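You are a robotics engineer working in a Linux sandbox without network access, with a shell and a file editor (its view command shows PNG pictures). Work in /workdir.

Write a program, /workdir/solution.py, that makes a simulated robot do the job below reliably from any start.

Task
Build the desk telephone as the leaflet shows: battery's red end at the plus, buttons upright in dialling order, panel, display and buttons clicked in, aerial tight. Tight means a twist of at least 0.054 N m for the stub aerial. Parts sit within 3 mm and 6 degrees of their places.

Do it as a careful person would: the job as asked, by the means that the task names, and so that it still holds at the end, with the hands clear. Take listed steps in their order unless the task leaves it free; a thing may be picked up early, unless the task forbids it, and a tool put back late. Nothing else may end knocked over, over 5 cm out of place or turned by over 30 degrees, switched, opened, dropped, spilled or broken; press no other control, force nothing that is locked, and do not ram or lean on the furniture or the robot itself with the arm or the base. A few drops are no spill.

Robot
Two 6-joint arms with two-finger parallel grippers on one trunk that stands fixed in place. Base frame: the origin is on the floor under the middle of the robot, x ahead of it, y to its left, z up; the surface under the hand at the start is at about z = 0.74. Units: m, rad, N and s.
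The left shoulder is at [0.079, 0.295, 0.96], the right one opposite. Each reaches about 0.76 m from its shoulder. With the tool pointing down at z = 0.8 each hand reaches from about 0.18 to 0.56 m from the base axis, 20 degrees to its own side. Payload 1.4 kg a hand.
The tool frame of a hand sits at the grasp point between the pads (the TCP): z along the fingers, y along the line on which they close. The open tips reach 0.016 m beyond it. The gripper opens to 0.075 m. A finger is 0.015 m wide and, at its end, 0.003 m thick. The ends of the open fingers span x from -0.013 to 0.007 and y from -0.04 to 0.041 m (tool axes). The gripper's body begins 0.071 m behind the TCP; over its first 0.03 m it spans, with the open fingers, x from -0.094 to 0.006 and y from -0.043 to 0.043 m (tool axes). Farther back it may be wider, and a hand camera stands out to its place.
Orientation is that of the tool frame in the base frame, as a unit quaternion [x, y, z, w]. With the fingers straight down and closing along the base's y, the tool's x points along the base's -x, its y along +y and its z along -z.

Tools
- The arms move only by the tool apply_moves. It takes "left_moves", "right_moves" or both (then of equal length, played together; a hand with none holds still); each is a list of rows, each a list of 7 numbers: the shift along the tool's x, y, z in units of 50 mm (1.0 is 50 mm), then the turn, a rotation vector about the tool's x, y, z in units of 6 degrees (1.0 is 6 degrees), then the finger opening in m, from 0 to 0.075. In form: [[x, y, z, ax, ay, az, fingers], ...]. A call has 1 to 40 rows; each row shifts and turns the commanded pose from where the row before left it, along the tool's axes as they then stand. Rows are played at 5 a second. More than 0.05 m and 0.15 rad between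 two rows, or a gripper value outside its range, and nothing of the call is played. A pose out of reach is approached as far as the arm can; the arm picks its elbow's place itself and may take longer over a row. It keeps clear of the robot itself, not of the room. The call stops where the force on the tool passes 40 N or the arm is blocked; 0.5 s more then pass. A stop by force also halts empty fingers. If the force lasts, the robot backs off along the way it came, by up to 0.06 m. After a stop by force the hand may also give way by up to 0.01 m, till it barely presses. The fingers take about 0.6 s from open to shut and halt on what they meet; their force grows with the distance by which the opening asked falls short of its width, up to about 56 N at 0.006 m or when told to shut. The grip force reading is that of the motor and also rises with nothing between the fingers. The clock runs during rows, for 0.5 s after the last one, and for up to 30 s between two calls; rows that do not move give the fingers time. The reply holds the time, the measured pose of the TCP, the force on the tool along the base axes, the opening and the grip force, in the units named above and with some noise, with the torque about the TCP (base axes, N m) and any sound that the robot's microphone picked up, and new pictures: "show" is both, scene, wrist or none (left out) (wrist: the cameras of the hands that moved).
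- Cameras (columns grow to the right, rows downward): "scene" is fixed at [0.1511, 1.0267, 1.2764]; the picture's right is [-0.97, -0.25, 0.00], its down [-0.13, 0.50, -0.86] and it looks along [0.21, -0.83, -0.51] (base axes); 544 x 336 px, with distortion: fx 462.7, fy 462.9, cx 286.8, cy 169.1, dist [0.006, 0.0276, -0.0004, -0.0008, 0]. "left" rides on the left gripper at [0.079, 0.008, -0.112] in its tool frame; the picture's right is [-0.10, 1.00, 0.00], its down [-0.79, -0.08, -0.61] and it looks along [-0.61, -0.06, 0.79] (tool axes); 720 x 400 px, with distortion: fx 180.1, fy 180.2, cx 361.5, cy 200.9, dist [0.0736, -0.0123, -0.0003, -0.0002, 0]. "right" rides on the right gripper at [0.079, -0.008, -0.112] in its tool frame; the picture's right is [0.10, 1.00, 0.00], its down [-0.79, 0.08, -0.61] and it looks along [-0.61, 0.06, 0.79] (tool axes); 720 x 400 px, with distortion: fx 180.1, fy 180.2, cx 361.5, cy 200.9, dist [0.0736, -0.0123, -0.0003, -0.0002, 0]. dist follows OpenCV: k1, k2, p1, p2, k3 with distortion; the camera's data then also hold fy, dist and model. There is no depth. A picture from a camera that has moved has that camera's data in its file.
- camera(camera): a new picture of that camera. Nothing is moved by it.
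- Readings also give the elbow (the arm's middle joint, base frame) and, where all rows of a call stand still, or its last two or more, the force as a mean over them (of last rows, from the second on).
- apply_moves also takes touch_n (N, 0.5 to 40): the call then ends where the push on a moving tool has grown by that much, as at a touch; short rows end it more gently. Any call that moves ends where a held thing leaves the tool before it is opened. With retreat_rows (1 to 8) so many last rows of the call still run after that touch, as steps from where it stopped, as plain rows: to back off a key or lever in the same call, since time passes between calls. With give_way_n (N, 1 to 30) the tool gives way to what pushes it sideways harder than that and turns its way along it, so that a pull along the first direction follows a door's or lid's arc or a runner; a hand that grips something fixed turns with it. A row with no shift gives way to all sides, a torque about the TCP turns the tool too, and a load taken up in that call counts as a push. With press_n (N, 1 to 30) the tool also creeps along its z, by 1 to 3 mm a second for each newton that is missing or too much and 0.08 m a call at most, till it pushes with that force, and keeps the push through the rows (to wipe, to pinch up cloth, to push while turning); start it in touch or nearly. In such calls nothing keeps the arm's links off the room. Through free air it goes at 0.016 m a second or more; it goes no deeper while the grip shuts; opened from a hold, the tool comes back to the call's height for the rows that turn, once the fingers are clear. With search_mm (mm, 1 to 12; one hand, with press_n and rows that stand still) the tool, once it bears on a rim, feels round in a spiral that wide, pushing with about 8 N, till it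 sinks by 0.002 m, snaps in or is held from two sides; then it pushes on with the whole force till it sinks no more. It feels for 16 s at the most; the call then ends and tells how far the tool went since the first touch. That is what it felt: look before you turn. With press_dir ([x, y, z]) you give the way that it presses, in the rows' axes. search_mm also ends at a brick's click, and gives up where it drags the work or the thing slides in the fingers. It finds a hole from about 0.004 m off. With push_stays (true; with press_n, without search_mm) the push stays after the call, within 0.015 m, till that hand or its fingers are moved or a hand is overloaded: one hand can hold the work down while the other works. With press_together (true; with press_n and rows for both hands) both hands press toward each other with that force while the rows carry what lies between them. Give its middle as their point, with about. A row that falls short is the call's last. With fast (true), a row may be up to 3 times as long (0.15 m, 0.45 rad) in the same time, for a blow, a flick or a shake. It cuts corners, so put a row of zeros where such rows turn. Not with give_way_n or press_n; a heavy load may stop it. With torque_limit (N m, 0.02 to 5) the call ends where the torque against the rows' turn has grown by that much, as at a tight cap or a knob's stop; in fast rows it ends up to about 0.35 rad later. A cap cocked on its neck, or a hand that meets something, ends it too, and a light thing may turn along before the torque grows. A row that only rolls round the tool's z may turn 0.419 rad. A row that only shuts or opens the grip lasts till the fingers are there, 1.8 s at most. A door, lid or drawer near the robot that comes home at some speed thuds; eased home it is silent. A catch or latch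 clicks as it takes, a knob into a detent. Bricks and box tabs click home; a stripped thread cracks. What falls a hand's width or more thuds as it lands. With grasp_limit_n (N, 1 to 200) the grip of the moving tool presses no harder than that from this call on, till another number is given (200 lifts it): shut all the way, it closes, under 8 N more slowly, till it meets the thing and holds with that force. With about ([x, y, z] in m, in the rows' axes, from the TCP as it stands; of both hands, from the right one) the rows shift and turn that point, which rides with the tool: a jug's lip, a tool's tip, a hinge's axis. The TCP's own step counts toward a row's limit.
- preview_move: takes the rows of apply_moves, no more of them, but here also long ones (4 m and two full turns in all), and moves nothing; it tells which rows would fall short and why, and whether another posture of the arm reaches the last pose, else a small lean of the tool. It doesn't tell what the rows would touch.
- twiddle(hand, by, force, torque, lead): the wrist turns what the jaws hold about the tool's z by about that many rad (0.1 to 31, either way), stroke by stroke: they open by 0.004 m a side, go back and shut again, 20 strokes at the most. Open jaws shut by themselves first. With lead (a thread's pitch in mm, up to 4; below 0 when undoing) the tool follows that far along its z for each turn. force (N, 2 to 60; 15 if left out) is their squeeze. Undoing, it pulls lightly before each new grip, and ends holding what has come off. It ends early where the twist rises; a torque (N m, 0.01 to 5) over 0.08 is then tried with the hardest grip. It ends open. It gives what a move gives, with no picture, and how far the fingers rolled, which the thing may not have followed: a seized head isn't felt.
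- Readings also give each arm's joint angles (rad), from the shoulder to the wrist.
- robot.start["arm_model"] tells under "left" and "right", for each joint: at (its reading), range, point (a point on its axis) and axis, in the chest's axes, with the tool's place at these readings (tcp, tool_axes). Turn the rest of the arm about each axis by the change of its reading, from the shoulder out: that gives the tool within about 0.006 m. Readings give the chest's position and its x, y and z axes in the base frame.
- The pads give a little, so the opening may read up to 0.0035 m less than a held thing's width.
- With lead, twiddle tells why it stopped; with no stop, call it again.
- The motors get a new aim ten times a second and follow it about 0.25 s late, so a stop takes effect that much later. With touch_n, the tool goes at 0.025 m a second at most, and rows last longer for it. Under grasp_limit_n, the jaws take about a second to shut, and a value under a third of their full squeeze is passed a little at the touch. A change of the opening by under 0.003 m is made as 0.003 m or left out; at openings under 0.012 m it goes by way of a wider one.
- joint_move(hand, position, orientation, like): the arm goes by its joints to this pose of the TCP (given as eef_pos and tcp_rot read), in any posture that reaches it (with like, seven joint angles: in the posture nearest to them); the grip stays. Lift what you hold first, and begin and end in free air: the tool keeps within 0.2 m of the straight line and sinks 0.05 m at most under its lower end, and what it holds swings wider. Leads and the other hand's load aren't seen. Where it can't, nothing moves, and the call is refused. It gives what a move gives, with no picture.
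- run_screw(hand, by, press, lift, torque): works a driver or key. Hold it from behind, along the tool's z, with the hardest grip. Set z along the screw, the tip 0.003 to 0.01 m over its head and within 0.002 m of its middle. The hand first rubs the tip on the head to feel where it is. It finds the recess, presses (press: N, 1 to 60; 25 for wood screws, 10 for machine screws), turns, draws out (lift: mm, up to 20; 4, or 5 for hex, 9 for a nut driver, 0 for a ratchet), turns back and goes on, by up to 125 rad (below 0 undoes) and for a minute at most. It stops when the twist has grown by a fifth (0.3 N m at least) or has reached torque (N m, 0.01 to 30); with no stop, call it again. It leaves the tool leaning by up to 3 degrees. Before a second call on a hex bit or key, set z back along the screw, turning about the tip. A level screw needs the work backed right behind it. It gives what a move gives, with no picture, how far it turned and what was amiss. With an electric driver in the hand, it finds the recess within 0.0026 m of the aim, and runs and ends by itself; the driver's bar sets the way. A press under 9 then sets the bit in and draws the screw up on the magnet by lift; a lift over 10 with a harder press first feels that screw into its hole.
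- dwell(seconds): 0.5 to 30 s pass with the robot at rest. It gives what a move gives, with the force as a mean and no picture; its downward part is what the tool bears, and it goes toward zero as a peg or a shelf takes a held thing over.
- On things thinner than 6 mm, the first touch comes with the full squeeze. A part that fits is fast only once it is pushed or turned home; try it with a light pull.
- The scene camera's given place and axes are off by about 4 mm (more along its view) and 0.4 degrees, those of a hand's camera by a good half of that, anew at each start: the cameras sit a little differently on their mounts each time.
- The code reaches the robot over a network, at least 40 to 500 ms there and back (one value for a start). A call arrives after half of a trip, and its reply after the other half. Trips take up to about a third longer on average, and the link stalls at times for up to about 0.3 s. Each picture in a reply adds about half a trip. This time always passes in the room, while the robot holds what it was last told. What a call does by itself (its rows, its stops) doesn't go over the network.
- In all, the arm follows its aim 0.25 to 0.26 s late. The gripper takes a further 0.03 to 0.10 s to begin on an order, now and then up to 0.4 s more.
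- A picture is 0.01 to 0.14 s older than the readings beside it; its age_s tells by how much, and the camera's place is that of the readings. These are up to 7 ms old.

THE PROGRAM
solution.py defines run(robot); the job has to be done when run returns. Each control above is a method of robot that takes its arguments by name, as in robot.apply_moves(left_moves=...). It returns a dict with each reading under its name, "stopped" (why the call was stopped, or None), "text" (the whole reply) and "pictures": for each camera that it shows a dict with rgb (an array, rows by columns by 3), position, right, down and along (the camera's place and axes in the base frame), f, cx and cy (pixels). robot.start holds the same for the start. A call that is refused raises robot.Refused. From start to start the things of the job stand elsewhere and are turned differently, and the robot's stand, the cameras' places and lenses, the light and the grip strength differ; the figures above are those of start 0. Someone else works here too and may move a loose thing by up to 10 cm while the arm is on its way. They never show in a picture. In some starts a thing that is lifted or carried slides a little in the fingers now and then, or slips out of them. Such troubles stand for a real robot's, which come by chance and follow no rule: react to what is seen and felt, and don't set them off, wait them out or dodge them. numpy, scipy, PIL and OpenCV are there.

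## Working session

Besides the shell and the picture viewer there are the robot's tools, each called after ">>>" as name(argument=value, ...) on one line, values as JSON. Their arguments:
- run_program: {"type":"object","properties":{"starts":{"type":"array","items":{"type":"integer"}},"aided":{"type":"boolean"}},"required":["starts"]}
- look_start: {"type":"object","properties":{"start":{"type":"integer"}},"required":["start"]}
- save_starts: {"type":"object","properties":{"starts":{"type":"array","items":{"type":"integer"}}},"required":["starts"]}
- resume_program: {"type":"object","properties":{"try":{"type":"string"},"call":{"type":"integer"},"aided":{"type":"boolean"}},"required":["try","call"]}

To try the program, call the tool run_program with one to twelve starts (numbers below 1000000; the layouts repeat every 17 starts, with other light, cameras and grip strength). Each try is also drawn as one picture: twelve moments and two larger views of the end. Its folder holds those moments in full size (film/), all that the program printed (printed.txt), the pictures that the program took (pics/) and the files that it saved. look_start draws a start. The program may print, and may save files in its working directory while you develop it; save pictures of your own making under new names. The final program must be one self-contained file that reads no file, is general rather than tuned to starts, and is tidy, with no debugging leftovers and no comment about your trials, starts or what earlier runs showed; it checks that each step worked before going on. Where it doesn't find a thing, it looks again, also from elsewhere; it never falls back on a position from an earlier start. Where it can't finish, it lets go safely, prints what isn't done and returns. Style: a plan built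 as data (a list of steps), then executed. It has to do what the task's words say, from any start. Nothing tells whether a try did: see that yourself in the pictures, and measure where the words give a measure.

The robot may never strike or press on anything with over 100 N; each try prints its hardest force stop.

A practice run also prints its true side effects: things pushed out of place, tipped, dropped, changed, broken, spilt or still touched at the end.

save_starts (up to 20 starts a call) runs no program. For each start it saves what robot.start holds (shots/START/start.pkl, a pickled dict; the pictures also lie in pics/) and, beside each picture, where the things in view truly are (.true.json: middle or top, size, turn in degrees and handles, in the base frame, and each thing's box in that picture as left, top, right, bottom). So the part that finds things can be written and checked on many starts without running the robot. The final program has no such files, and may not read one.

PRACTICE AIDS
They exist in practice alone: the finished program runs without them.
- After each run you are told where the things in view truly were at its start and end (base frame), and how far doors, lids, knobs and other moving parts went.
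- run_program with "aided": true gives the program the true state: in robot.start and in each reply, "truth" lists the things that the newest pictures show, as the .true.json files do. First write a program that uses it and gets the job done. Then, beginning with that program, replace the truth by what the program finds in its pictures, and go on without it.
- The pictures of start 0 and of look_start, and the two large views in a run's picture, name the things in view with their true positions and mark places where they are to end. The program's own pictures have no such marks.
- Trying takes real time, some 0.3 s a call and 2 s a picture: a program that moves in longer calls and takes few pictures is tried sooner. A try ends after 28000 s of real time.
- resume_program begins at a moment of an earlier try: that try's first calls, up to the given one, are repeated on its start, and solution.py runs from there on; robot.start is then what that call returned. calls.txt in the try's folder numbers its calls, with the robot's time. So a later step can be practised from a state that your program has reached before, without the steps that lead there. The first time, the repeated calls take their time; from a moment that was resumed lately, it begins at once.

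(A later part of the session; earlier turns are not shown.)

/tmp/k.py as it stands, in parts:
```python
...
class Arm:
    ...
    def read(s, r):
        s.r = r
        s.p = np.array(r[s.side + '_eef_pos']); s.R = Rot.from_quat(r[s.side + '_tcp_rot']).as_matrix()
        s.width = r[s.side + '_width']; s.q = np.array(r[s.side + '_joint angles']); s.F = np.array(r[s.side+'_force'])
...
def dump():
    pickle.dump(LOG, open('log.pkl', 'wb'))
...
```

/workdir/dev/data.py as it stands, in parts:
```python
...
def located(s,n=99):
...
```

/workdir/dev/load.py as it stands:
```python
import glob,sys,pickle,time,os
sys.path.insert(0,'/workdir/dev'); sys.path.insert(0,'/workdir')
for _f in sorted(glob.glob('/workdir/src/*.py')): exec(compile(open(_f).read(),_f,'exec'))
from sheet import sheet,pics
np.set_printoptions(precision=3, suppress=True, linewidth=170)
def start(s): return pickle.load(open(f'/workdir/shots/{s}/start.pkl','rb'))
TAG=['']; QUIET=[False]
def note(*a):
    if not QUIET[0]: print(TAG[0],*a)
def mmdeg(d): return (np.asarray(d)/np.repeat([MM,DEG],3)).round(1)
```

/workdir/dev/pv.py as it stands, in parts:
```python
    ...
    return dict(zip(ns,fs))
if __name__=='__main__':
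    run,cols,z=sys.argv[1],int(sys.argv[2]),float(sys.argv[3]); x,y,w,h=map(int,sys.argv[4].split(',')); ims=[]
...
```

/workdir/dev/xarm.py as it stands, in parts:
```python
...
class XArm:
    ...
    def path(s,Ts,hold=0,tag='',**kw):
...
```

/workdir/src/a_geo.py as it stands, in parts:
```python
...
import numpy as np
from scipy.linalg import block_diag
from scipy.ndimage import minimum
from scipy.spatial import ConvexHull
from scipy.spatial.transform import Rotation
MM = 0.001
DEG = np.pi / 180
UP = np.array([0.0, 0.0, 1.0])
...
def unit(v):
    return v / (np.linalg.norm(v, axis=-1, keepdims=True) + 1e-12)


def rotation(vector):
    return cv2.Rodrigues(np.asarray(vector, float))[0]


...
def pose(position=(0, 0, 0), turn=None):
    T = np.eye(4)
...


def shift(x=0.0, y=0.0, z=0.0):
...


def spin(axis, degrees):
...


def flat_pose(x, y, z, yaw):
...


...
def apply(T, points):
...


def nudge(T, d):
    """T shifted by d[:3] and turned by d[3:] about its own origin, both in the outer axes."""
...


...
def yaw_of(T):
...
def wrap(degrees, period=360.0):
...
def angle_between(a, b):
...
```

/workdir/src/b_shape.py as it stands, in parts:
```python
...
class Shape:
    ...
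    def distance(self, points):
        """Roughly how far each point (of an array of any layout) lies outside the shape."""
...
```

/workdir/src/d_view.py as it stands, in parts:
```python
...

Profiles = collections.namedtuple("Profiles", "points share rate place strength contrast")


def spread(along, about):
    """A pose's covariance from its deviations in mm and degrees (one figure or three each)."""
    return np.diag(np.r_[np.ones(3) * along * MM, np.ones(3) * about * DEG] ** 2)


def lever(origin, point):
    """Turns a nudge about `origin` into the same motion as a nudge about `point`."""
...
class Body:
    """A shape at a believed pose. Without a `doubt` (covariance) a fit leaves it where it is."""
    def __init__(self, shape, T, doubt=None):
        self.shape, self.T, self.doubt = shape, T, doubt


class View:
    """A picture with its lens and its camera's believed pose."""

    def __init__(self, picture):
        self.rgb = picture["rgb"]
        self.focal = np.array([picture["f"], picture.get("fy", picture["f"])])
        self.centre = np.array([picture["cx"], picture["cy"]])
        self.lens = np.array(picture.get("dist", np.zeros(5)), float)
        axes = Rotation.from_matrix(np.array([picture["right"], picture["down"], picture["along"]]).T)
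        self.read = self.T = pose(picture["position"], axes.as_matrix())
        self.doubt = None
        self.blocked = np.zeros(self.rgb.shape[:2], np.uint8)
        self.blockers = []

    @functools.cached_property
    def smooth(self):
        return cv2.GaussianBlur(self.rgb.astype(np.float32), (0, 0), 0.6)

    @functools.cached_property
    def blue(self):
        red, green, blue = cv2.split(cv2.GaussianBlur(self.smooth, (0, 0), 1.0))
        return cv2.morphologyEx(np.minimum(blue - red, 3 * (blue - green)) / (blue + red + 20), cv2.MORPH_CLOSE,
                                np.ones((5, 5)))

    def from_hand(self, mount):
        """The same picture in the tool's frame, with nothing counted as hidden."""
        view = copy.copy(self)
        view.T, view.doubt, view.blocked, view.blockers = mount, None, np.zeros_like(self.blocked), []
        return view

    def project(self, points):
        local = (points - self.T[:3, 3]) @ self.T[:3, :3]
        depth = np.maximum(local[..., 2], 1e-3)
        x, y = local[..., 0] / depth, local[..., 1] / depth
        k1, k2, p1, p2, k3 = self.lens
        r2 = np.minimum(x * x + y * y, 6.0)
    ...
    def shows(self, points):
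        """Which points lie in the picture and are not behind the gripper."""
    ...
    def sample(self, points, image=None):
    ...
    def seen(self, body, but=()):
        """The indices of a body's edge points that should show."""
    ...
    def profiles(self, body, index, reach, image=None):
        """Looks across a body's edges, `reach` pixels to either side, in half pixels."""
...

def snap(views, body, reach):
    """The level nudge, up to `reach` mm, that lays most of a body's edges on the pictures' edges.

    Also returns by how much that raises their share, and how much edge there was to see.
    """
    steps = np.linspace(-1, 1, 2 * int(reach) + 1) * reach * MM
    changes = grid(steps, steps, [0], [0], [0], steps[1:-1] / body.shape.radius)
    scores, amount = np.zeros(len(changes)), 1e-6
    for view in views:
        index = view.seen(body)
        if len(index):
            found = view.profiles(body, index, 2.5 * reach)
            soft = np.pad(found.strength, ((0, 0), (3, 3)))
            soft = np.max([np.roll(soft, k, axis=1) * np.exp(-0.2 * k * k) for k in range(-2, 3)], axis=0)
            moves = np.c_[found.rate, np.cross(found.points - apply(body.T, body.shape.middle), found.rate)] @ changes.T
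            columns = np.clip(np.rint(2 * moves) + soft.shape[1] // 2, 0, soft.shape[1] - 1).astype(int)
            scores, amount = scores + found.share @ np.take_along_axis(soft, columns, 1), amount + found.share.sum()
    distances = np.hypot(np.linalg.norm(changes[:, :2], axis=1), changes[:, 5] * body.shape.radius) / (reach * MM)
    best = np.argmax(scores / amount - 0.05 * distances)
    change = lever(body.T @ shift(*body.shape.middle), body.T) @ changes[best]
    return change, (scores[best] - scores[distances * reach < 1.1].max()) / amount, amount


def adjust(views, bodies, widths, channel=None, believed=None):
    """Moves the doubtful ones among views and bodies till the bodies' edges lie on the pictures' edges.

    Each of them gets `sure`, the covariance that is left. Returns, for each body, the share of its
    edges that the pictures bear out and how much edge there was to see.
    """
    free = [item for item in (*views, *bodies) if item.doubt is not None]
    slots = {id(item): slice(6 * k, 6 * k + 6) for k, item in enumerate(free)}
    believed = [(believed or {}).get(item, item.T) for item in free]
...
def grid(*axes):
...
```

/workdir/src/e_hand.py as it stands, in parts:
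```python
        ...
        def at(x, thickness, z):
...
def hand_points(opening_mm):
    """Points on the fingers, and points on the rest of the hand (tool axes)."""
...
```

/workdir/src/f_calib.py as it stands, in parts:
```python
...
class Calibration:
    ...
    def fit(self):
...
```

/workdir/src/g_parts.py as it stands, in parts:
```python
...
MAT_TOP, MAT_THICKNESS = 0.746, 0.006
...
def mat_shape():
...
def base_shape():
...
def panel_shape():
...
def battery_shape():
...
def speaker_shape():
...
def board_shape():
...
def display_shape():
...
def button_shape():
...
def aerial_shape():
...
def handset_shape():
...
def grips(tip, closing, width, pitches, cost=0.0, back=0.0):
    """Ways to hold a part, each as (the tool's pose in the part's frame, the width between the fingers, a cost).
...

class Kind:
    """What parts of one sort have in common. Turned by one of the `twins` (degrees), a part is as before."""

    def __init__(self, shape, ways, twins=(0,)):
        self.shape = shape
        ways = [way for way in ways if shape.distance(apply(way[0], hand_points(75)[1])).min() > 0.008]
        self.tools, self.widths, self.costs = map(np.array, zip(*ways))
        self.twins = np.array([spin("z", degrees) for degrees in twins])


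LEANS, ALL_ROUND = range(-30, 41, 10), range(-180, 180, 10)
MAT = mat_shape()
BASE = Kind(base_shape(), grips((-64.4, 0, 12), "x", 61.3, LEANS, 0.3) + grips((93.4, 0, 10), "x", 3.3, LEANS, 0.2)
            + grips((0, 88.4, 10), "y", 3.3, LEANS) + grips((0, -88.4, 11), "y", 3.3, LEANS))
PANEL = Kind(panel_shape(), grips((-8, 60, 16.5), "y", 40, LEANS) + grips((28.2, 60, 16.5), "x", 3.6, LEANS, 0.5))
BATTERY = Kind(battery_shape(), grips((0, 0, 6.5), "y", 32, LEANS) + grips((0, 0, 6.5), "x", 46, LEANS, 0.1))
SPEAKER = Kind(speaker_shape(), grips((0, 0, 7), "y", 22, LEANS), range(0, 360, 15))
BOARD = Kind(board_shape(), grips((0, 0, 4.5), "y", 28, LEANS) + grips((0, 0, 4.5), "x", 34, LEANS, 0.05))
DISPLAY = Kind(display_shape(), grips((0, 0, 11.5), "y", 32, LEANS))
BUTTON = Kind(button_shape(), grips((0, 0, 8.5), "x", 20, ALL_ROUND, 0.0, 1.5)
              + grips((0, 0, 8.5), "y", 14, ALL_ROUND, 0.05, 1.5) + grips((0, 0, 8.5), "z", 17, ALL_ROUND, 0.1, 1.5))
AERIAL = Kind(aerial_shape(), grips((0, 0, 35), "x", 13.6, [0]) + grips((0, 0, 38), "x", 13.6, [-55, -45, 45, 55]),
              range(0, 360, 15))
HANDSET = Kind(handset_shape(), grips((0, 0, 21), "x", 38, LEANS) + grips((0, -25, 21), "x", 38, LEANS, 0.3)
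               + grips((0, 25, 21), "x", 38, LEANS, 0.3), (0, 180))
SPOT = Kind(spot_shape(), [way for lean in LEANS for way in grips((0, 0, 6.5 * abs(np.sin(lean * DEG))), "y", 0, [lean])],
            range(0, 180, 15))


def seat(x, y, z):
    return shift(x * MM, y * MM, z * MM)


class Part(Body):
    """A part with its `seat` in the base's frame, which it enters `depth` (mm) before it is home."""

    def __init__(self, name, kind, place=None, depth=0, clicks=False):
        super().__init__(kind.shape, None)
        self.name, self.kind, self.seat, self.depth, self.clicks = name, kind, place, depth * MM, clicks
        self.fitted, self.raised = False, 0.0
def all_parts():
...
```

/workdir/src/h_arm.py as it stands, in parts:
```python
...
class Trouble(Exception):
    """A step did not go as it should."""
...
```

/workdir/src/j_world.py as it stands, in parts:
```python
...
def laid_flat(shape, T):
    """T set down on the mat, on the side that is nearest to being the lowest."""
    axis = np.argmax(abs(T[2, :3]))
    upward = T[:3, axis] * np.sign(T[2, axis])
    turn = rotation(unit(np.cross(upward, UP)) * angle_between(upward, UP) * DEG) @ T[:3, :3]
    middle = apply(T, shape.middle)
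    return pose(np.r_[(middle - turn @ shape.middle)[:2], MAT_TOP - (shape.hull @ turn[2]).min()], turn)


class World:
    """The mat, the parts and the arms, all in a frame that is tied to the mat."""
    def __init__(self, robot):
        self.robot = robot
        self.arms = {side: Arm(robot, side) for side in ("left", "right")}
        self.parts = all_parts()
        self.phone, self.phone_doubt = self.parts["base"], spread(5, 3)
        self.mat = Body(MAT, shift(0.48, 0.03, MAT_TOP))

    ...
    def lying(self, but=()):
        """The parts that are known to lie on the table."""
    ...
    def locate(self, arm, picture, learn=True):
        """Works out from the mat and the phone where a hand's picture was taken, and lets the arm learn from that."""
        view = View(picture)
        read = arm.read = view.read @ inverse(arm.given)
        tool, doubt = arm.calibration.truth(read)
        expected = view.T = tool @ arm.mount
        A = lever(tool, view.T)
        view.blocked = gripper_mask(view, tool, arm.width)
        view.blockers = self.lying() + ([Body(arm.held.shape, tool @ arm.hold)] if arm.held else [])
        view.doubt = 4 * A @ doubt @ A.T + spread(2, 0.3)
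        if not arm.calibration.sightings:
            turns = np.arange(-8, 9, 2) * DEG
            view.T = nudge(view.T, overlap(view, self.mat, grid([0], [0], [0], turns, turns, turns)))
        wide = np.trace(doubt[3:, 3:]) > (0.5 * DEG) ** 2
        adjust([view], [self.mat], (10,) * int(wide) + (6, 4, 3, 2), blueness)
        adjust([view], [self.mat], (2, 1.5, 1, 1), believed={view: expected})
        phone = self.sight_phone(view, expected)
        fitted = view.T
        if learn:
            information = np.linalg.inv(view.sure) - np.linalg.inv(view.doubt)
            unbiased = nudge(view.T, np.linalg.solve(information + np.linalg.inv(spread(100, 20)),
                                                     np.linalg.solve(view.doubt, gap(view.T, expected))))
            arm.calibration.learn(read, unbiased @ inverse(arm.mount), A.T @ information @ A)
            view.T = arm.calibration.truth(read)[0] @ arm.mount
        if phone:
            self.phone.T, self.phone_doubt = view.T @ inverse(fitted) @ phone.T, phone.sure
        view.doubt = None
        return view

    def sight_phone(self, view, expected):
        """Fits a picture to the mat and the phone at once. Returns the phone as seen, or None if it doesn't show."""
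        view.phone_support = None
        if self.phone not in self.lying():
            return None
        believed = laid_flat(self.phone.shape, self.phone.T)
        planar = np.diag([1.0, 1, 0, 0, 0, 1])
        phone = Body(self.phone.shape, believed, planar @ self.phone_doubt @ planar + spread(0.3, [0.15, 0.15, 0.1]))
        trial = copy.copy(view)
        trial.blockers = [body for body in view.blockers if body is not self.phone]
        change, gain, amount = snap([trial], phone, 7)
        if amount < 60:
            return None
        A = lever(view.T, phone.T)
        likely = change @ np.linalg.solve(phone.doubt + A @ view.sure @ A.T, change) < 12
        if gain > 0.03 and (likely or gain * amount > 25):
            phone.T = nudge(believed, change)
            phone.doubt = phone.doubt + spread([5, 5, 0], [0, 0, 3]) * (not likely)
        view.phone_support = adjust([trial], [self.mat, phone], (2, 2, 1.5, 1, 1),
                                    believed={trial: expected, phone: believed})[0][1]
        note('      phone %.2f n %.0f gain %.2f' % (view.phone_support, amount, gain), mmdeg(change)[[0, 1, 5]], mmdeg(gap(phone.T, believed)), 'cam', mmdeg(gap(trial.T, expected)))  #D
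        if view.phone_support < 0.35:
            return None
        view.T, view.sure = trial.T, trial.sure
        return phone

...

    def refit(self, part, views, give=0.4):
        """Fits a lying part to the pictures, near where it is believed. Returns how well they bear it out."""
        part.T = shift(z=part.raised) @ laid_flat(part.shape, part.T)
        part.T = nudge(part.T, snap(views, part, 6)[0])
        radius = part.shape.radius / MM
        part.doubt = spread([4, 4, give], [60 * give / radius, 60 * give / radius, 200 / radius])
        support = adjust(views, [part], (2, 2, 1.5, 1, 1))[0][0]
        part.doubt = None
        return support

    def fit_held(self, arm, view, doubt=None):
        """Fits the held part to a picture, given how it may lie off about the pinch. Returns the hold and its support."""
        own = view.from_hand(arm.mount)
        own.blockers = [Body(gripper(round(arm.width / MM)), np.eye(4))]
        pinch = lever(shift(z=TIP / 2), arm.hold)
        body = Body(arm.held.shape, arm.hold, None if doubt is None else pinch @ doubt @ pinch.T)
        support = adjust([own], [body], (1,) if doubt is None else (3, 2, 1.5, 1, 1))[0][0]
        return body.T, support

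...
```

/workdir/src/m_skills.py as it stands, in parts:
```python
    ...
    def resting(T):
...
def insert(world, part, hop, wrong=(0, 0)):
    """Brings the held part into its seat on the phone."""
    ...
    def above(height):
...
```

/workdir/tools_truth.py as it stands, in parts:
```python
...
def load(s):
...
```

```bash
cd /workdir; cat >> dev/data.py <<'E'
def cached(s):
    f=f'/tmp/loc{s}.pkl'
    if not os.path.exists(f):
        W,vs,truth=located(s)
        for v in vs: v.T=W.locate(W.arms[v.side],v.picture,False).T
        for v in vs: v.__dict__.pop('smooth',0); v.__dict__.pop('blue',0); v.blockers=[]; v.picture={k:x for k,x in v.picture.items() if k!='rgb'}
        W.robot=None
        for a in W.arms.values(): a.robot=None; a.reply=None
        pickle.dump((W.mat.T,W.arms,vs,truth),open(f,'wb'))
    T,arms,vs,truth=pickle.load(open(f,'rb')); W=World.__new__(World); W.arms=arms; W.parts=all_parts(); W.phone=W.parts['base']; W.phone_doubt=spread(5,3); W.mat=Body(MAT,T)
    d=np.r_[T[:2,3]-(np.array(truth['board']['centre'][:2])+[-.1183,.203]),0]
    for t in truth.values(): t['centre']=np.array(t['centre'])+d
    return W,vs,truth
def tpose(shape,t): return flat_pose(*t['centre'],t['yaw'])@spin('x',90*(t['tilt']>45))@shift(*-shape.middle)
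E
cat > /tmp/t.py <<'E'
import sys; sys.path.insert(0,'/workdir/dev')
from data import *
QUIET[0]=True; np.set_printoptions(precision=2)
S={'base':[(-66,0,24),(30,0,5),(-80,10,24)],'panel':[(50,-30,14),(-2,.5,14),(-34,-26,14)],'battery':[(-18,10,12),(-18,-10,12)],'battery red':[(16,0,12)],'speaker':[(0,0,14)],'speaker ring':[(15,0,4),(-15,0,4)],'board':[(32,15,1.6),(-32,-15,1.6)],'board chip':[(0,0,10)],'display':[(0,4,18)],'display frame':[(30,-11,18)],'handset':[(0,0,36),(0,40,36)],'button 5':[(7,0,17)],'button call':[(7.5,4,17)]}
out=collections.defaultdict(list)
for s in range(17,34):
    W,vs,truth=cached(s)
    for v in vs[:14]:
        P=apply(W.mat.T,grid(np.arange(-.16,.16,.01),np.arange(-.42,.42,.01),[0])); P=P[v.shows(P)&(np.linalg.norm(P-v.T[:3,3],axis=1)<.45)]
        c=v.sample(P[None])[0]; b=v.sample(P[None],v.blue)[0]; ok=b>.6*np.percentile(b,90); m=np.median(c[ok],0)
        def add(k,P):
            P=P[v.shows(P)&(np.linalg.norm((P-v.T[:3,3])[:,:2],axis=1)<.2)]
            if len(P):
                l=np.log((np.maximum(v.sample(P[None])[0],0)+8)/(m+8)); out[k]+=list(np.c_[l[:,0]-l[:,2],l[:,1]-(l[:,0]+l[:,2])/2,l.mean(1)])
        add('mat',P[ok][::9]); add('table',apply(W.mat.T,grid([-.1,0,.1],[-.46,.46],[-.006]))); out['m'].append(m)
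        for k,p in S.items():
            n=k if k.startswith('button') else k.split()[0]
            if truth[n]['tilt']<3: add(k,apply(tpose(W.parts[n].shape,truth[n]),np.array(p)*MM))
for k,o in out.items(): print(f'{k:14s}',len(o),*np.percentile(o,[3,50,97],axis=0).T)
E
time python /tmp/t.py
```

```text
mat            9723 [-0.08 -0.01  0.1 ] [-0.02 -0.    0.02] [-0.52 -0.03  0.13]
table          116 [0.64 0.67 0.76] [-0.05 -0.04 -0.02] [0.17 0.37 0.54]
m              238 [48.75 72.79 99.93] [ 73.39 105.45 144.07] [ 89.64 134.15 182.02]
panel          273 [0.48 0.53 0.58] [-0.08 -0.06 -0.04] [-0.94 -0.41 -0.1 ]
battery        86 [0.25 0.35 0.44] [0.37 0.5  0.61] [-0.5  -0.17  0.01]
battery red    44 [1.36 1.69 1.92] [-0.68 -0.57 -0.42] [-0.64 -0.25  0.02]
speaker        36 [0.57 0.6  0.65] [-0.06 -0.05 -0.03] [0.13 0.43 0.74]
speaker ring   71 [0.3  0.52 0.61] [-0.08 -0.06 -0.03] [-0.93 -0.49  0.57]
handset        87 [0.58 0.68 0.72] [-0.06 -0.03 -0.02] [0.25 0.61 0.73]
base           169 [0.6  0.68 0.74] [-0.05 -0.03 -0.01] [0.41 0.65 0.78]
button 5       57 [0.54 0.6  0.67] [-0.07 -0.05 -0.04] [0.29 0.79 0.9 ]
board          71 [0.26 0.41 0.53] [0.2  0.28 0.37] [-0.29 -0.14  0.05]
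board chip     28 [0.6  0.64 0.67] [-0.06 -0.05 -0.03] [0.48 0.7  0.85]
display        36 [0.66 0.7  0.75] [0.08 0.09 0.1 ] [0.21 0.37 0.49]
display frame  34 [0.49 0.55 0.6 ] [-0.09 -0.06 -0.01] [-1.09 -0.9   0.09]
button call    33 [0.28 0.44 0.54] [0.03 0.39 0.69] [-0.2   0.12  0.4 ]
real	0m37.320s
user	0m35.378s
sys	0m1.650s
```

```bash
cd /workdir; python - <<'E'
p='src/a_geo.py'; s=open(p).read()
s=s.replace('from scipy.linalg','from scipy import fft\nfrom scipy.linalg').replace('from scipy.spatial import Conv','from scipy.optimize import linear_sum_assignment\nfrom scipy.spatial import Conv')
open(p,'w').write(s)

p='src/d_view.py'; s=open(p).read()
a=s.index('def snap('); b=s.index('def adjust(')
s=s[:a]+'''def agreement(views, body, changes, reach):
    """How much of a body's edges lies on the pictures' edges after each of many nudges about its middle, of up to
    `reach` mm, and how much edge there was to see."""
    scores, amount = np.zeros(len(changes)), 1e-6
    for view in views:
        index = view.seen(body)
        if len(index):
            found = view.profiles(body, index, 2 * reach + 2)
            soft = np.pad(found.strength, ((0, 0), (3, 3)))
            soft = np.max([np.roll(soft, k, axis=1) * np.exp(-0.2 * k * k) for k in range(-2, 3)], axis=0)
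            moves = np.c_[found.rate, np.cross(found.points - body.middle, found.rate)] @ changes.T
            columns = np.clip(np.rint(2 * moves) + soft.shape[1] // 2, 0, soft.shape[1] - 1).astype(int)
            scores, amount = scores + found.share @ np.take_along_axis(soft, columns, 1), amount + found.share.sum()
    return scores, amount


def snap(views, body, reach):
    """The level nudge, up to `reach` mm, that lays most of a body's edges on the pictures' edges.

    Also returns by how much that raises their share, and how much edge there was to see.
    """
    steps = np.arange(-reach, reach + 1) * MM
    changes = grid(steps, steps, [0], [0], [0], steps[1:-1] / body.shape.radius)
    scores, amount = agreement(views, body, changes, reach)
    distances = np.hypot(np.linalg.norm(changes[:, :2], axis=1), changes[:, 5] * body.shape.radius)
    best = np.argmax(scores / amount - 8 * distances)
    change = lever(pose(body.middle), body.T) @ changes[best]
    return change, (scores[best] - scores[distances < 1.1 * MM].max()) / amount, amount


'''+s[b:]
s=s.replace('''        self.shape, self.T, self.doubt = shape, T, doubt
''','''        self.shape, self.T, self.doubt = shape, T, doubt

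    @property
    def middle(self):
        return apply(self.T, self.shape.middle)
''')
s=s.replace('''    def from_hand(''','''    @functools.cached_property
    def tones(self):
        return np.log(self.smooth + 8)

    def tints(self, tones):
        """How far tones are pale, dark, green, red and anything but the mat's blue (along the last axis)."""
        red, green, blue = np.moveaxis(tones - self.mat_tone, -1, 0)
        greenness, light = green - (red + blue) / 2, (red + green + blue) / 3
        is_green, is_red = ramp(greenness, 0.1, 0.2), ramp(-greenness, 0.2, 0.35)
        other = np.maximum(ramp(red - blue, 0.12, 0.35), is_green)
        plain = other * (1 - is_green) * (1 - is_red)
        return np.stack([plain * ramp(light, -0.05, 0.25), plain * ramp(-light, -0.15, 0.1), is_green, is_red, other], -1)

    def from_hand(''')
s=s.replace('''def spread(''','''PALE, DARK, GREEN, RED, OTHER = range(5)


def ramp(values, low, high):
    return np.clip((values - low) / (high - low), 0, 1)


def spread(''',1).replace('''contrast")


PALE''','''contrast")
PALE''')
s=s.replace('''        self.doubt = None
        self.blocked''','''        self.doubt = self.mat_tone = None
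        self.blocked''')
open(p,'w').write(s)

p='src/g_parts.py'; s=open(p).read()
a=s.index('class Kind:'); b=s.index('SPOT = ')
s=s[:a]+'''class Kind:
    """What parts of one sort have in common.

    Turned about their upright by one of the `twins` (degrees), they are as before. `paint` lists patches (middle and
    size, in mm) with their tint, and `sides` the ways they may lie, each with the height where their outline is crispest.
    """

    def __init__(self, shape, ways, paint=(), sides=(), twins=(0,)):
        self.shape, self.sides = shape, sides
        ways = [way for way in ways if shape.distance(apply(way[0], hand_points(75)[1])).min() > 0.008]
        self.tools, self.widths, self.costs = map(np.array, zip(*ways))
        self.twins = np.array([spin("z", degrees) for degrees in twins])
        self.paint = [((middle + grid(*[(-0.5, 0, 0.5)] * 3) * size) * MM, tint) for middle, size, tint in paint]


LEANS, ALL_ROUND, UPRIGHT = range(-30, 41, 10), range(-180, 180, 10), np.eye(4)
MAT = mat_shape()
BASE = Kind(base_shape(), grips((-64.4, 0, 12), "x", 61.3, LEANS, 0.3) + grips((93.4, 0, 10), "x", 3.3, LEANS, 0.2)
            + grips((0, 88.4, 10), "y", 3.3, LEANS) + grips((0, -88.4, 11), "y", 3.3, LEANS),
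            [((0, 0, 15), (160, 150, 0), PALE)], [(UPRIGHT, 24)])
PANEL = Kind(panel_shape(), grips((-8, 60, 16.5), "y", 40, LEANS) + grips((28.2, 60, 16.5), "x", 3.6, LEANS, 0.5),
             [((0, 0, 14), (110, 160, 0), DARK)], [(UPRIGHT, 14)])
BATTERY = Kind(battery_shape(), grips((0, 0, 6.5), "y", 32, LEANS) + grips((0, 0, 6.5), "x", 46, LEANS, 0.1),
               [((-7, 0, 12), (26, 25, 0), GREEN), ((16, 0, 12), (8, 24, 0), RED)], [(UPRIGHT, 12)])
SPEAKER = Kind(speaker_shape(), grips((0, 0, 7), "y", 22, LEANS),
               [((0, 0, 14), (10, 10, 0), OTHER), ((0, 0, 4), (22, 22, 0), OTHER)], [(UPRIGHT, 3)], range(0, 360, 15))
BOARD = Kind(board_shape(), grips((0, 0, 4.5), "y", 28, LEANS) + grips((0, 0, 4.5), "x", 34, LEANS, 0.05),
             [((side * 35, 0, 1.6), (20, 44, 0), GREEN) for side in (-1, 1)], [(shift(z=0.008), 9), (UPRIGHT, 3)])
DISPLAY = Kind(display_shape(), grips((0, 0, 11.5), "y", 32, LEANS),
               [((0, 4, 18), (60, 12, 0), PALE)] + [((side * 28, -11, 18), (14, 4, 0), DARK) for side in (-1, 1)],
               [(UPRIGHT, 17)])
BUTTON = Kind(button_shape(), grips((0, 0, 8.5), "x", 20, ALL_ROUND, 0.0, 1.5)
              + grips((0, 0, 8.5), "y", 14, ALL_ROUND, 0.05, 1.5) + grips((0, 0, 8.5), "z", 17, ALL_ROUND, 0.1, 1.5),
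              [((0, 0, 8.5), (16, 10, 13), OTHER)], [(UPRIGHT, 17), (spin("x", 90), 14), (spin("y", 90), 20)])
AERIAL = Kind(aerial_shape(), grips((0, 0, 35), "x", 13.6, [0]) + grips((0, 0, 38), "x", 13.6, [-55, -45, 45, 55]),
              [((0, 0, 34), (6, 6, 58), DARK)], [(spin("x", 92.5), 9), (UPRIGHT, 9)], range(0, 360, 15))
HANDSET = Kind(handset_shape(), grips((0, 0, 21), "x", 38, LEANS) + grips((0, -25, 21), "x", 38, LEANS, 0.3)
               + grips((0, 25, 21), "x", 38, LEANS, 0.3), [((0, 0, 36), (24, 140, 0), PALE)], [(UPRIGHT, 29)], (0, 180))
'''+s[b:]
s=s.replace('''            range(0, 180, 15))''','''            twins=range(0, 180, 15))''')
open(p,'w').write(s)

p='src/j_world.py'; s=open(p).read()
s=s.replace('''        phone = self.sight_phone(view, expected)
''','''        view.mat_tone = self.mat_tone(view)
        phone = self.sight_phone(view, expected)
''')
s=s.replace('''    def sight_phone(''','''    def mat_tone(self, view):
        """The colour that the mat has in a picture."""
        points = apply(self.mat.T, grid(np.arange(-0.16, 0.17, 0.01), np.arange(-0.42, 0.43, 0.01), [0]))
        points = points[view.shows(points)]
        points = points[np.argsort(np.linalg.norm(points - view.T[:3, 3], axis=1))[:1200]][None]
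        if not points.size:
            raise Trouble("the mat is not in sight")
        blue = view.sample(points, view.blue)[0]
        return np.median(view.sample(points, view.tones)[0, blue >= 0.6 * np.percentile(blue, 90)], axis=0)

    def sight_phone(''')
a=s.index('    def refit('); b=s.index('    def fit_held(')
s=s[:a]+'''    def resting(self, shape, T):
        """How a shape comes to rest about T: on the mat, aslant on its edge or beside it. Also returns by how much
        (mm) its height is in doubt."""
        T = laid_flat(shape, T)
        middle = apply(T, shape.middle) - self.mat.T[:3, 3]
        beyond = abs(middle[:2]) - MAT.high[:2]
        outward = np.eye(3)[beyond.argmax()] * np.sign(middle)
        reaches = (apply(T, shape.hull) - self.mat.T[:3, 3]) @ outward - MAT.high[beyond.argmax()]
        if beyond.max() < 0:
            return T, 0.4 if beyond.max() < -0.006 else 2.5
        if reaches.min() > 0:
            return shift(z=-MAT_THICKNESS) @ T, 2.5
        edge = self.mat.T[:3, 3] + middle * [1, 1, 0] - outward * beyond.max()
        slant = np.cross(UP, outward) * np.arcsin(min(0.5, MAT_THICKNESS / reaches.max()))
        aslant = pose(edge, rotation(slant)) @ shift(*-edge) @ T
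        return shift(*(apply(T, shape.middle) - apply(aslant, shape.middle))[:2]) @ aslant, 2.5

    def refit(self, part, views, reach=6):
        """Fits a lying part to the pictures, near where it is believed. Returns how well they bear it out."""
        T, give = self.resting(part.shape, part.T)
        part.T = shift(z=part.raised) @ T
        part.T = nudge(part.T, snap(views, part, reach)[0])
        radius, A = part.shape.radius / MM, lever(pose(part.middle), part.T)
        part.doubt = A @ spread([4, 4, give], [60 * give / radius, 60 * give / radius, 200 / radius]) @ A.T
        support = adjust(views, [part], (2, 2, 1.5, 1, 1))[0][0]
        part.doubt = None
        return support

'''+s[b:]
s=s.replace('''    axis = np.argmax(abs(T[2, :3]))
    upward = T[:3, axis] * np.sign(T[2, axis])
''','''    axis = np.argmax(abs(T[2, :3]))
    upward = T[:3, axis] * np.sign(T[2, axis])
    if shape is AERIAL.shape and axis < 2:
        upward = unit(UP - T[2, 2] * T[:3, 2]) - np.tan(2.5 * DEG) * T[:3, 2]
''')
open(p,'w').write(s)
E
cat > src/k_find.py <<'E'


# ---------------------------------------------------------------- finding parts in pictures

class Overhead:
    """Pictures laid over each other on a level plane, as maps of tints and of edges in cells of 2 mm."""

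    cell = 2 * MM

    def __init__(self, views, low, high, height):
        self.low, self.size = low, np.array([fft.next_fast_len(int(n / 4)) * 4 for n in (high - low) / self.cell + 4])
        xs, ys = (low[k] + (np.arange(self.size[k] // 4) * 4 + 1.5) * self.cell for k in (0, 1))
        points = grid(xs, ys, [height]).reshape(len(xs), len(ys), 3)
        fine, coarse = tuple(self.size[::-1] * 2), tuple(self.size[::-1])
        total, weights = 0.0, 1e-3
        for view in views:
            pixels = cv2.resize(view.project(points).astype(np.float32), fine)
            clear = cv2.remap(1 - view.blocked, pixels, None, cv2.INTER_NEAREST)
            sight = view.T[:3, 3] - points
            weight = cv2.resize((0.04 * sight[..., 2] / np.linalg.norm(sight, axis=2) ** 3).astype(np.float32) ** 2, coarse)
            weight *= cv2.resize(cv2.erode(clear, np.ones((5, 5))), coarse, interpolation=cv2.INTER_NEAREST)
            tones = cv2.remap(view.tones, pixels, None, cv2.INTER_LINEAR)
            dx, dy = (cv2.Sobel(tones, -1, *order, scale=1 / 8) for order in ((0, 1), (1, 0)))
            xx, xy, yy = (cv2.transform(product, np.ones((1, 3))) for product in (dx * dx, dx * dy, dy * dy))
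            edges = np.dstack([xx - yy, 2 * xy]) / (xx + yy + 0.003)[..., None]
            edges, tones = (cv2.resize(image, coarse, interpolation=cv2.INTER_AREA) for image in (edges, tones))
            total, weights = total + np.dstack([view.tints(tones), edges]) * weight[..., None], weights + weight
        self.spectra = fft.rfft2(np.moveaxis(total / weights[..., None], 2, 0).astype(np.float32))

    def sweep(self, channel, points, weights):
        """For every cell, the weighted sum of a map at points round it."""
        kernel = np.zeros(self.size, np.float32)
        np.add.at(kernel, tuple(np.rint(-points[:, :2].T / self.cell).astype(int) % self.size[:, None]), weights)
        return self.spectra[channel] * fft.rfft2(kernel)

    def match(self, kind, side):
        """For every cell, how well a part lying on that side has its middle there, and the yaw at which it does."""
        centred = side @ shift(*-kind.shape.middle)
        corners = apply(centred, kind.shape.hull)[:, :2]
        corners = corners[ConvexHull(corners).vertices]
        outline, normals = [], []
        for a, b in zip(corners, np.roll(corners, -1, axis=0)):
            count = int(round(np.linalg.norm(b - a) / MM))
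            outline += [(*a + (b - a) * (k + 0.5) / count, 0) for k in range(count)]
            normals += [np.arctan2(*(b - a)[::-1]) + np.pi / 2] * count
        steps = 1 if len(kind.twins) > 2 and side[2, 2] > 0.5 else int(np.pi * kind.shape.radius / 0.004) * 2
        best, yaws = np.zeros(self.size), np.zeros(self.size)
        for yaw in np.arange(steps if len(kind.paint) > 1 else (steps + 1) // 2) * 360 / steps:
            turn, doubled = spin("z", yaw), 2 * (np.array(normals) + yaw * DEG)
            edges = sum(self.sweep(-2 + k, apply(turn, outline), wave(doubled) / len(outline))
                        for k, wave in enumerate((np.cos, np.sin)))
            tints = sum(self.sweep(tint, apply(turn @ centred, points), 1 / len(points) / len(kind.paint))
                        for points, tint in kind.paint)
            score = fft.irfft2(edges, self.size) * fft.irfft2(tints, self.size) ** 2
            yaws[score > best], best = yaw, np.maximum(score, best)
        return best, yaws


def nearest(views, point, count):
    """The pictures that show a point from nearest."""
    views = [view for view in views if view.shows(point[None])[0]]
    return sorted(views, key=lambda view: np.linalg.norm(view.T[:3, 3] - point))[:count]


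def painted(part, views):
    """How well the pictures show a part's tints."""
    shares = []
    for points, tint in part.kind.paint:
        points = apply(part.T, points)
        found = np.concatenate([[]] + [view.tints(view.sample(points[None], view.tones)[0])[view.shows(points), tint]
                                       for view in views])
        shares += [found.mean()] if len(found) else []
    return np.mean(shares) if shares else 0.0


def covered(bodies, points):
    """Which points lie within the outline of one of the bodies, seen from above."""
    inside = np.zeros(len(points), bool)
    for body in bodies:
        planes = ConvexHull(apply(body.T, body.shape.hull)[:, :2]).equations
        inside |= (points[:, :2] @ planes[:, :2].T + planes[:, 2]).max(1) < 0.005
    return inside


class Finder:
    """Searches a stretch of the table, as some pictures show it, for parts that are not yet accounted for."""

    def __init__(self, world, views, middle=None, span=1.0):
        self.world, self.views = world, views
        centre = world.mat.T[:2, 3]
        middle = centre if middle is None else middle[:2]
        self.low = np.maximum(middle - span, centre - MAT.high[:2] - 0.04)
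        self.high = np.minimum(middle + span, centre + MAT.high[:2] + 0.06)
        self.overhead = functools.lru_cache(None)(
            lambda height: Overhead(views, self.low - 0.05, self.high + 0.05, MAT_TOP + height * MM))

    def candidates(self, kind, count):
        """The places (x, y) that look most like a kind's middle, with the yaw for each of its sides."""
        scores, yaws = map(np.array, zip(*(self.overhead(height).match(kind, side) for side, height in kind.sides)))
        score = scores.max(0)
        cells = np.argwhere((score > 0.06) & (score == cv2.dilate(score, np.ones((11, 11)))))
        places = self.low - 0.05 + cells * Overhead.cell
        free = ((places > self.low) & (places < self.high)).all(1) & ~covered(self.world.lying() + self.world.fixtures, places)
        order = [k for k in np.argsort(-score[tuple(cells.T)]) if free[k]][:count]
        return [(places[k], yaws[:, cells[k, 0], cells[k, 1]], score[tuple(cells[k])]) for k in order]

    def examine(self, kind, place, yaws):
        """The best fit of a kind about a place, with its merit."""
        views, fits = nearest(self.views, np.r_[place, MAT_TOP + 0.01], 4), [(0.0, None)]
        for view in views:
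            view.blockers = self.world.lying()
        for (side, _), yaw in zip(kind.sides, yaws):
            for turn in {BASE: (0, 90, 180, 270), BUTTON: (0, 90), PANEL: (0, 180), AERIAL: (0, 180)}.get(kind, (0,)):
                trial = Part("", kind)
                trial.T, trial.raised = flat_pose(*place, 0, yaw + turn) @ side @ shift(*-kind.shape.middle), side[2, 3]
                fits.append((self.world.refit(trial, views, 5) * painted(trial, views), trial))
        return max(fits, key=lambda fit: fit[0])

    def find(self, parts):
        """Gives the parts, which are all of one kind, the best places that are convincing."""
        kind = parts[0].kind
        candidates = self.candidates(kind, len(parts) + 3 + len(parts) // 2)
        fits = [self.examine(kind, place, yaws) for place, yaws, _ in candidates]
        note(parts[0].name, ' '.join('%.2f/%.2f' % (c[2], f[0]) for c, f in zip(candidates, fits)))  #D
        waiting = list(parts)
        for merit, trial in sorted(fits, key=lambda fit: -fit[0]):
            if waiting and merit > 0.35 and not covered(self.world.lying(), trial.middle[None])[0]:
                part = waiting.pop(0)
                part.T, part.raised = trial.T, trial.raised
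E
sed -i 's/        self.mat = Body(MAT, shift(0.48, 0.03, MAT_TOP))/&\n        self.fixtures = []/' src/j_world.py
sed -i 's/W.mat=Body(MAT,T)/W.mat=Body(MAT,T); W.fixtures=[]/' dev/data.py
rm /tmp/loc*.pkl; cat > dev/t_find.py <<'E'
import sys; sys.path.insert(0,'/workdir/dev')
from data import *
np.set_printoptions(precision=1)
def detect(W,vs):
    F=Finder(W,vs)
    for kind in (BASE,PANEL,HANDSET,BOARD,DISPLAY,BATTERY,SPEAKER,AERIAL,BUTTON): F.find([p for p in W.parts.values() if p.kind is kind])
if __name__=='__main__':
  for s in map(int,sys.argv[2:]):
    QUIET[0]=True; W,vs,truth=cached(s); QUIET[0]=sys.argv[1]=='q'; t0=time.time(); detect(W,vs[:14]); bad=[]; errs=[]
    for n,t in truth.items():
        if n not in W.parts: continue
        c=[p for p in W.parts.values() if p.kind is W.parts[n].kind and p.T is not None]
        if not c: bad.append(n+' none'); continue
        p=min(c,key=lambda p:np.linalg.norm(p.middle-t['centre'])); e=(p.middle-t['centre'])/MM; tilt=angle_between(p.T[:3,2],UP); tilt=min(tilt,180-tilt)
        per={BUTTON:180,HANDSET:180,BOARD:180,SPEAKER:1e-3,AERIAL:1e-3}.get(p.kind,360); ey=wrap(yaw_of(p.T)-t['yaw'],per); errs.append([*e,ey])
        if np.linalg.norm(e)>3.5 or abs(ey)>5 or abs(tilt-min(t['tilt'],180-t['tilt']))>6: bad.append(f"{n} {e} yaw {ey:.0f} tilt {tilt:.0f}/{t['tilt']}")
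    print(s,'%.0fs'%(time.time()-t0),'missing',[n for n,p in W.parts.items() if p.T is None],'rms',np.sqrt(np.median(np.array(errs)**2,0)),bad)
    pickle.dump({n:(p.T,p.raised) for n,p in W.parts.items()},open(f'/tmp/det{s}.pkl','wb'))
E
python dev/t_find.py v 17 20
```

```text
 base 0.54/0.32 0.49/0.58 0.29/0.21 0.20/0.10
 panel 0.73/0.63 0.24/0.21 0.22/0.17 0.21/0.28
 handset 0.63/0.73 0.44/0.26 0.41/0.18 0.37/0.24
 board 0.59/0.70
 display 0.68/0.66 0.17/0.15 0.17/0.18 0.15/0.23
 battery 0.66/0.73 0.07/0.21
 speaker 0.60/0.79 0.31/0.16 0.25/0.31 0.24/0.21
 aerial 0.68/0.78 0.42/0.23 0.36/0.24 0.21/0.32
 button 1 0.75/0.72 0.74/0.68 0.74/0.75 0.74/0.75 0.73/0.72 0.72/0.76 0.72/0.70 0.70/0.73 0.70/0.73 0.69/0.73 0.67/0.72 0.64/0.74 0.60/0.73 0.42/0.46 0.40/0.48 0.40/0.50 0.30/0.26 0.30/0.23 0.29/0.34 0.29/0.26 0.29/0.28 0.28/0.32
17 12s missing [] rms [0.1 1.6 0.2 0.2] []
 base 0.64/0.50 0.16/0.12 0.16/0.08 0.15/0.13
 panel 0.75/0.46 0.24/0.10 0.23/0.17 0.21/0.21
 handset 0.58/0.72 0.39/0.18 0.38/0.22 0.36/0.18
 board 0.57/0.61
 display 0.63/0.68 0.22/0.27 0.20/0.17 0.20/0.20
 battery 0.56/0.58
 speaker 0.77/0.69 0.24/0.25 0.24/0.22 0.22/0.21
 aerial 0.69/0.74 0.40/0.19 0.34/0.29 0.27/0.30
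 button 1 0.77/0.73 0.77/0.67 0.74/0.72 0.73/0.65 0.73/0.69 0.73/0.71 0.71/0.76 0.70/0.74 0.70/0.66 0.68/0.73 0.64/0.74 0.62/0.60 0.50/0.72 0.37/0.31 0.34/0.31 0.31/0.35 0.30/0.30 0.29/0.22 0.28/0.29 0.28/0.33 0.26/0.24 0.25/0.23
20 12s missing [] rms [0.2 1.8 0.4 0.2] ['button 8 [ 0.7 -3.4  1.3] yaw -1 tilt 86/86']
```

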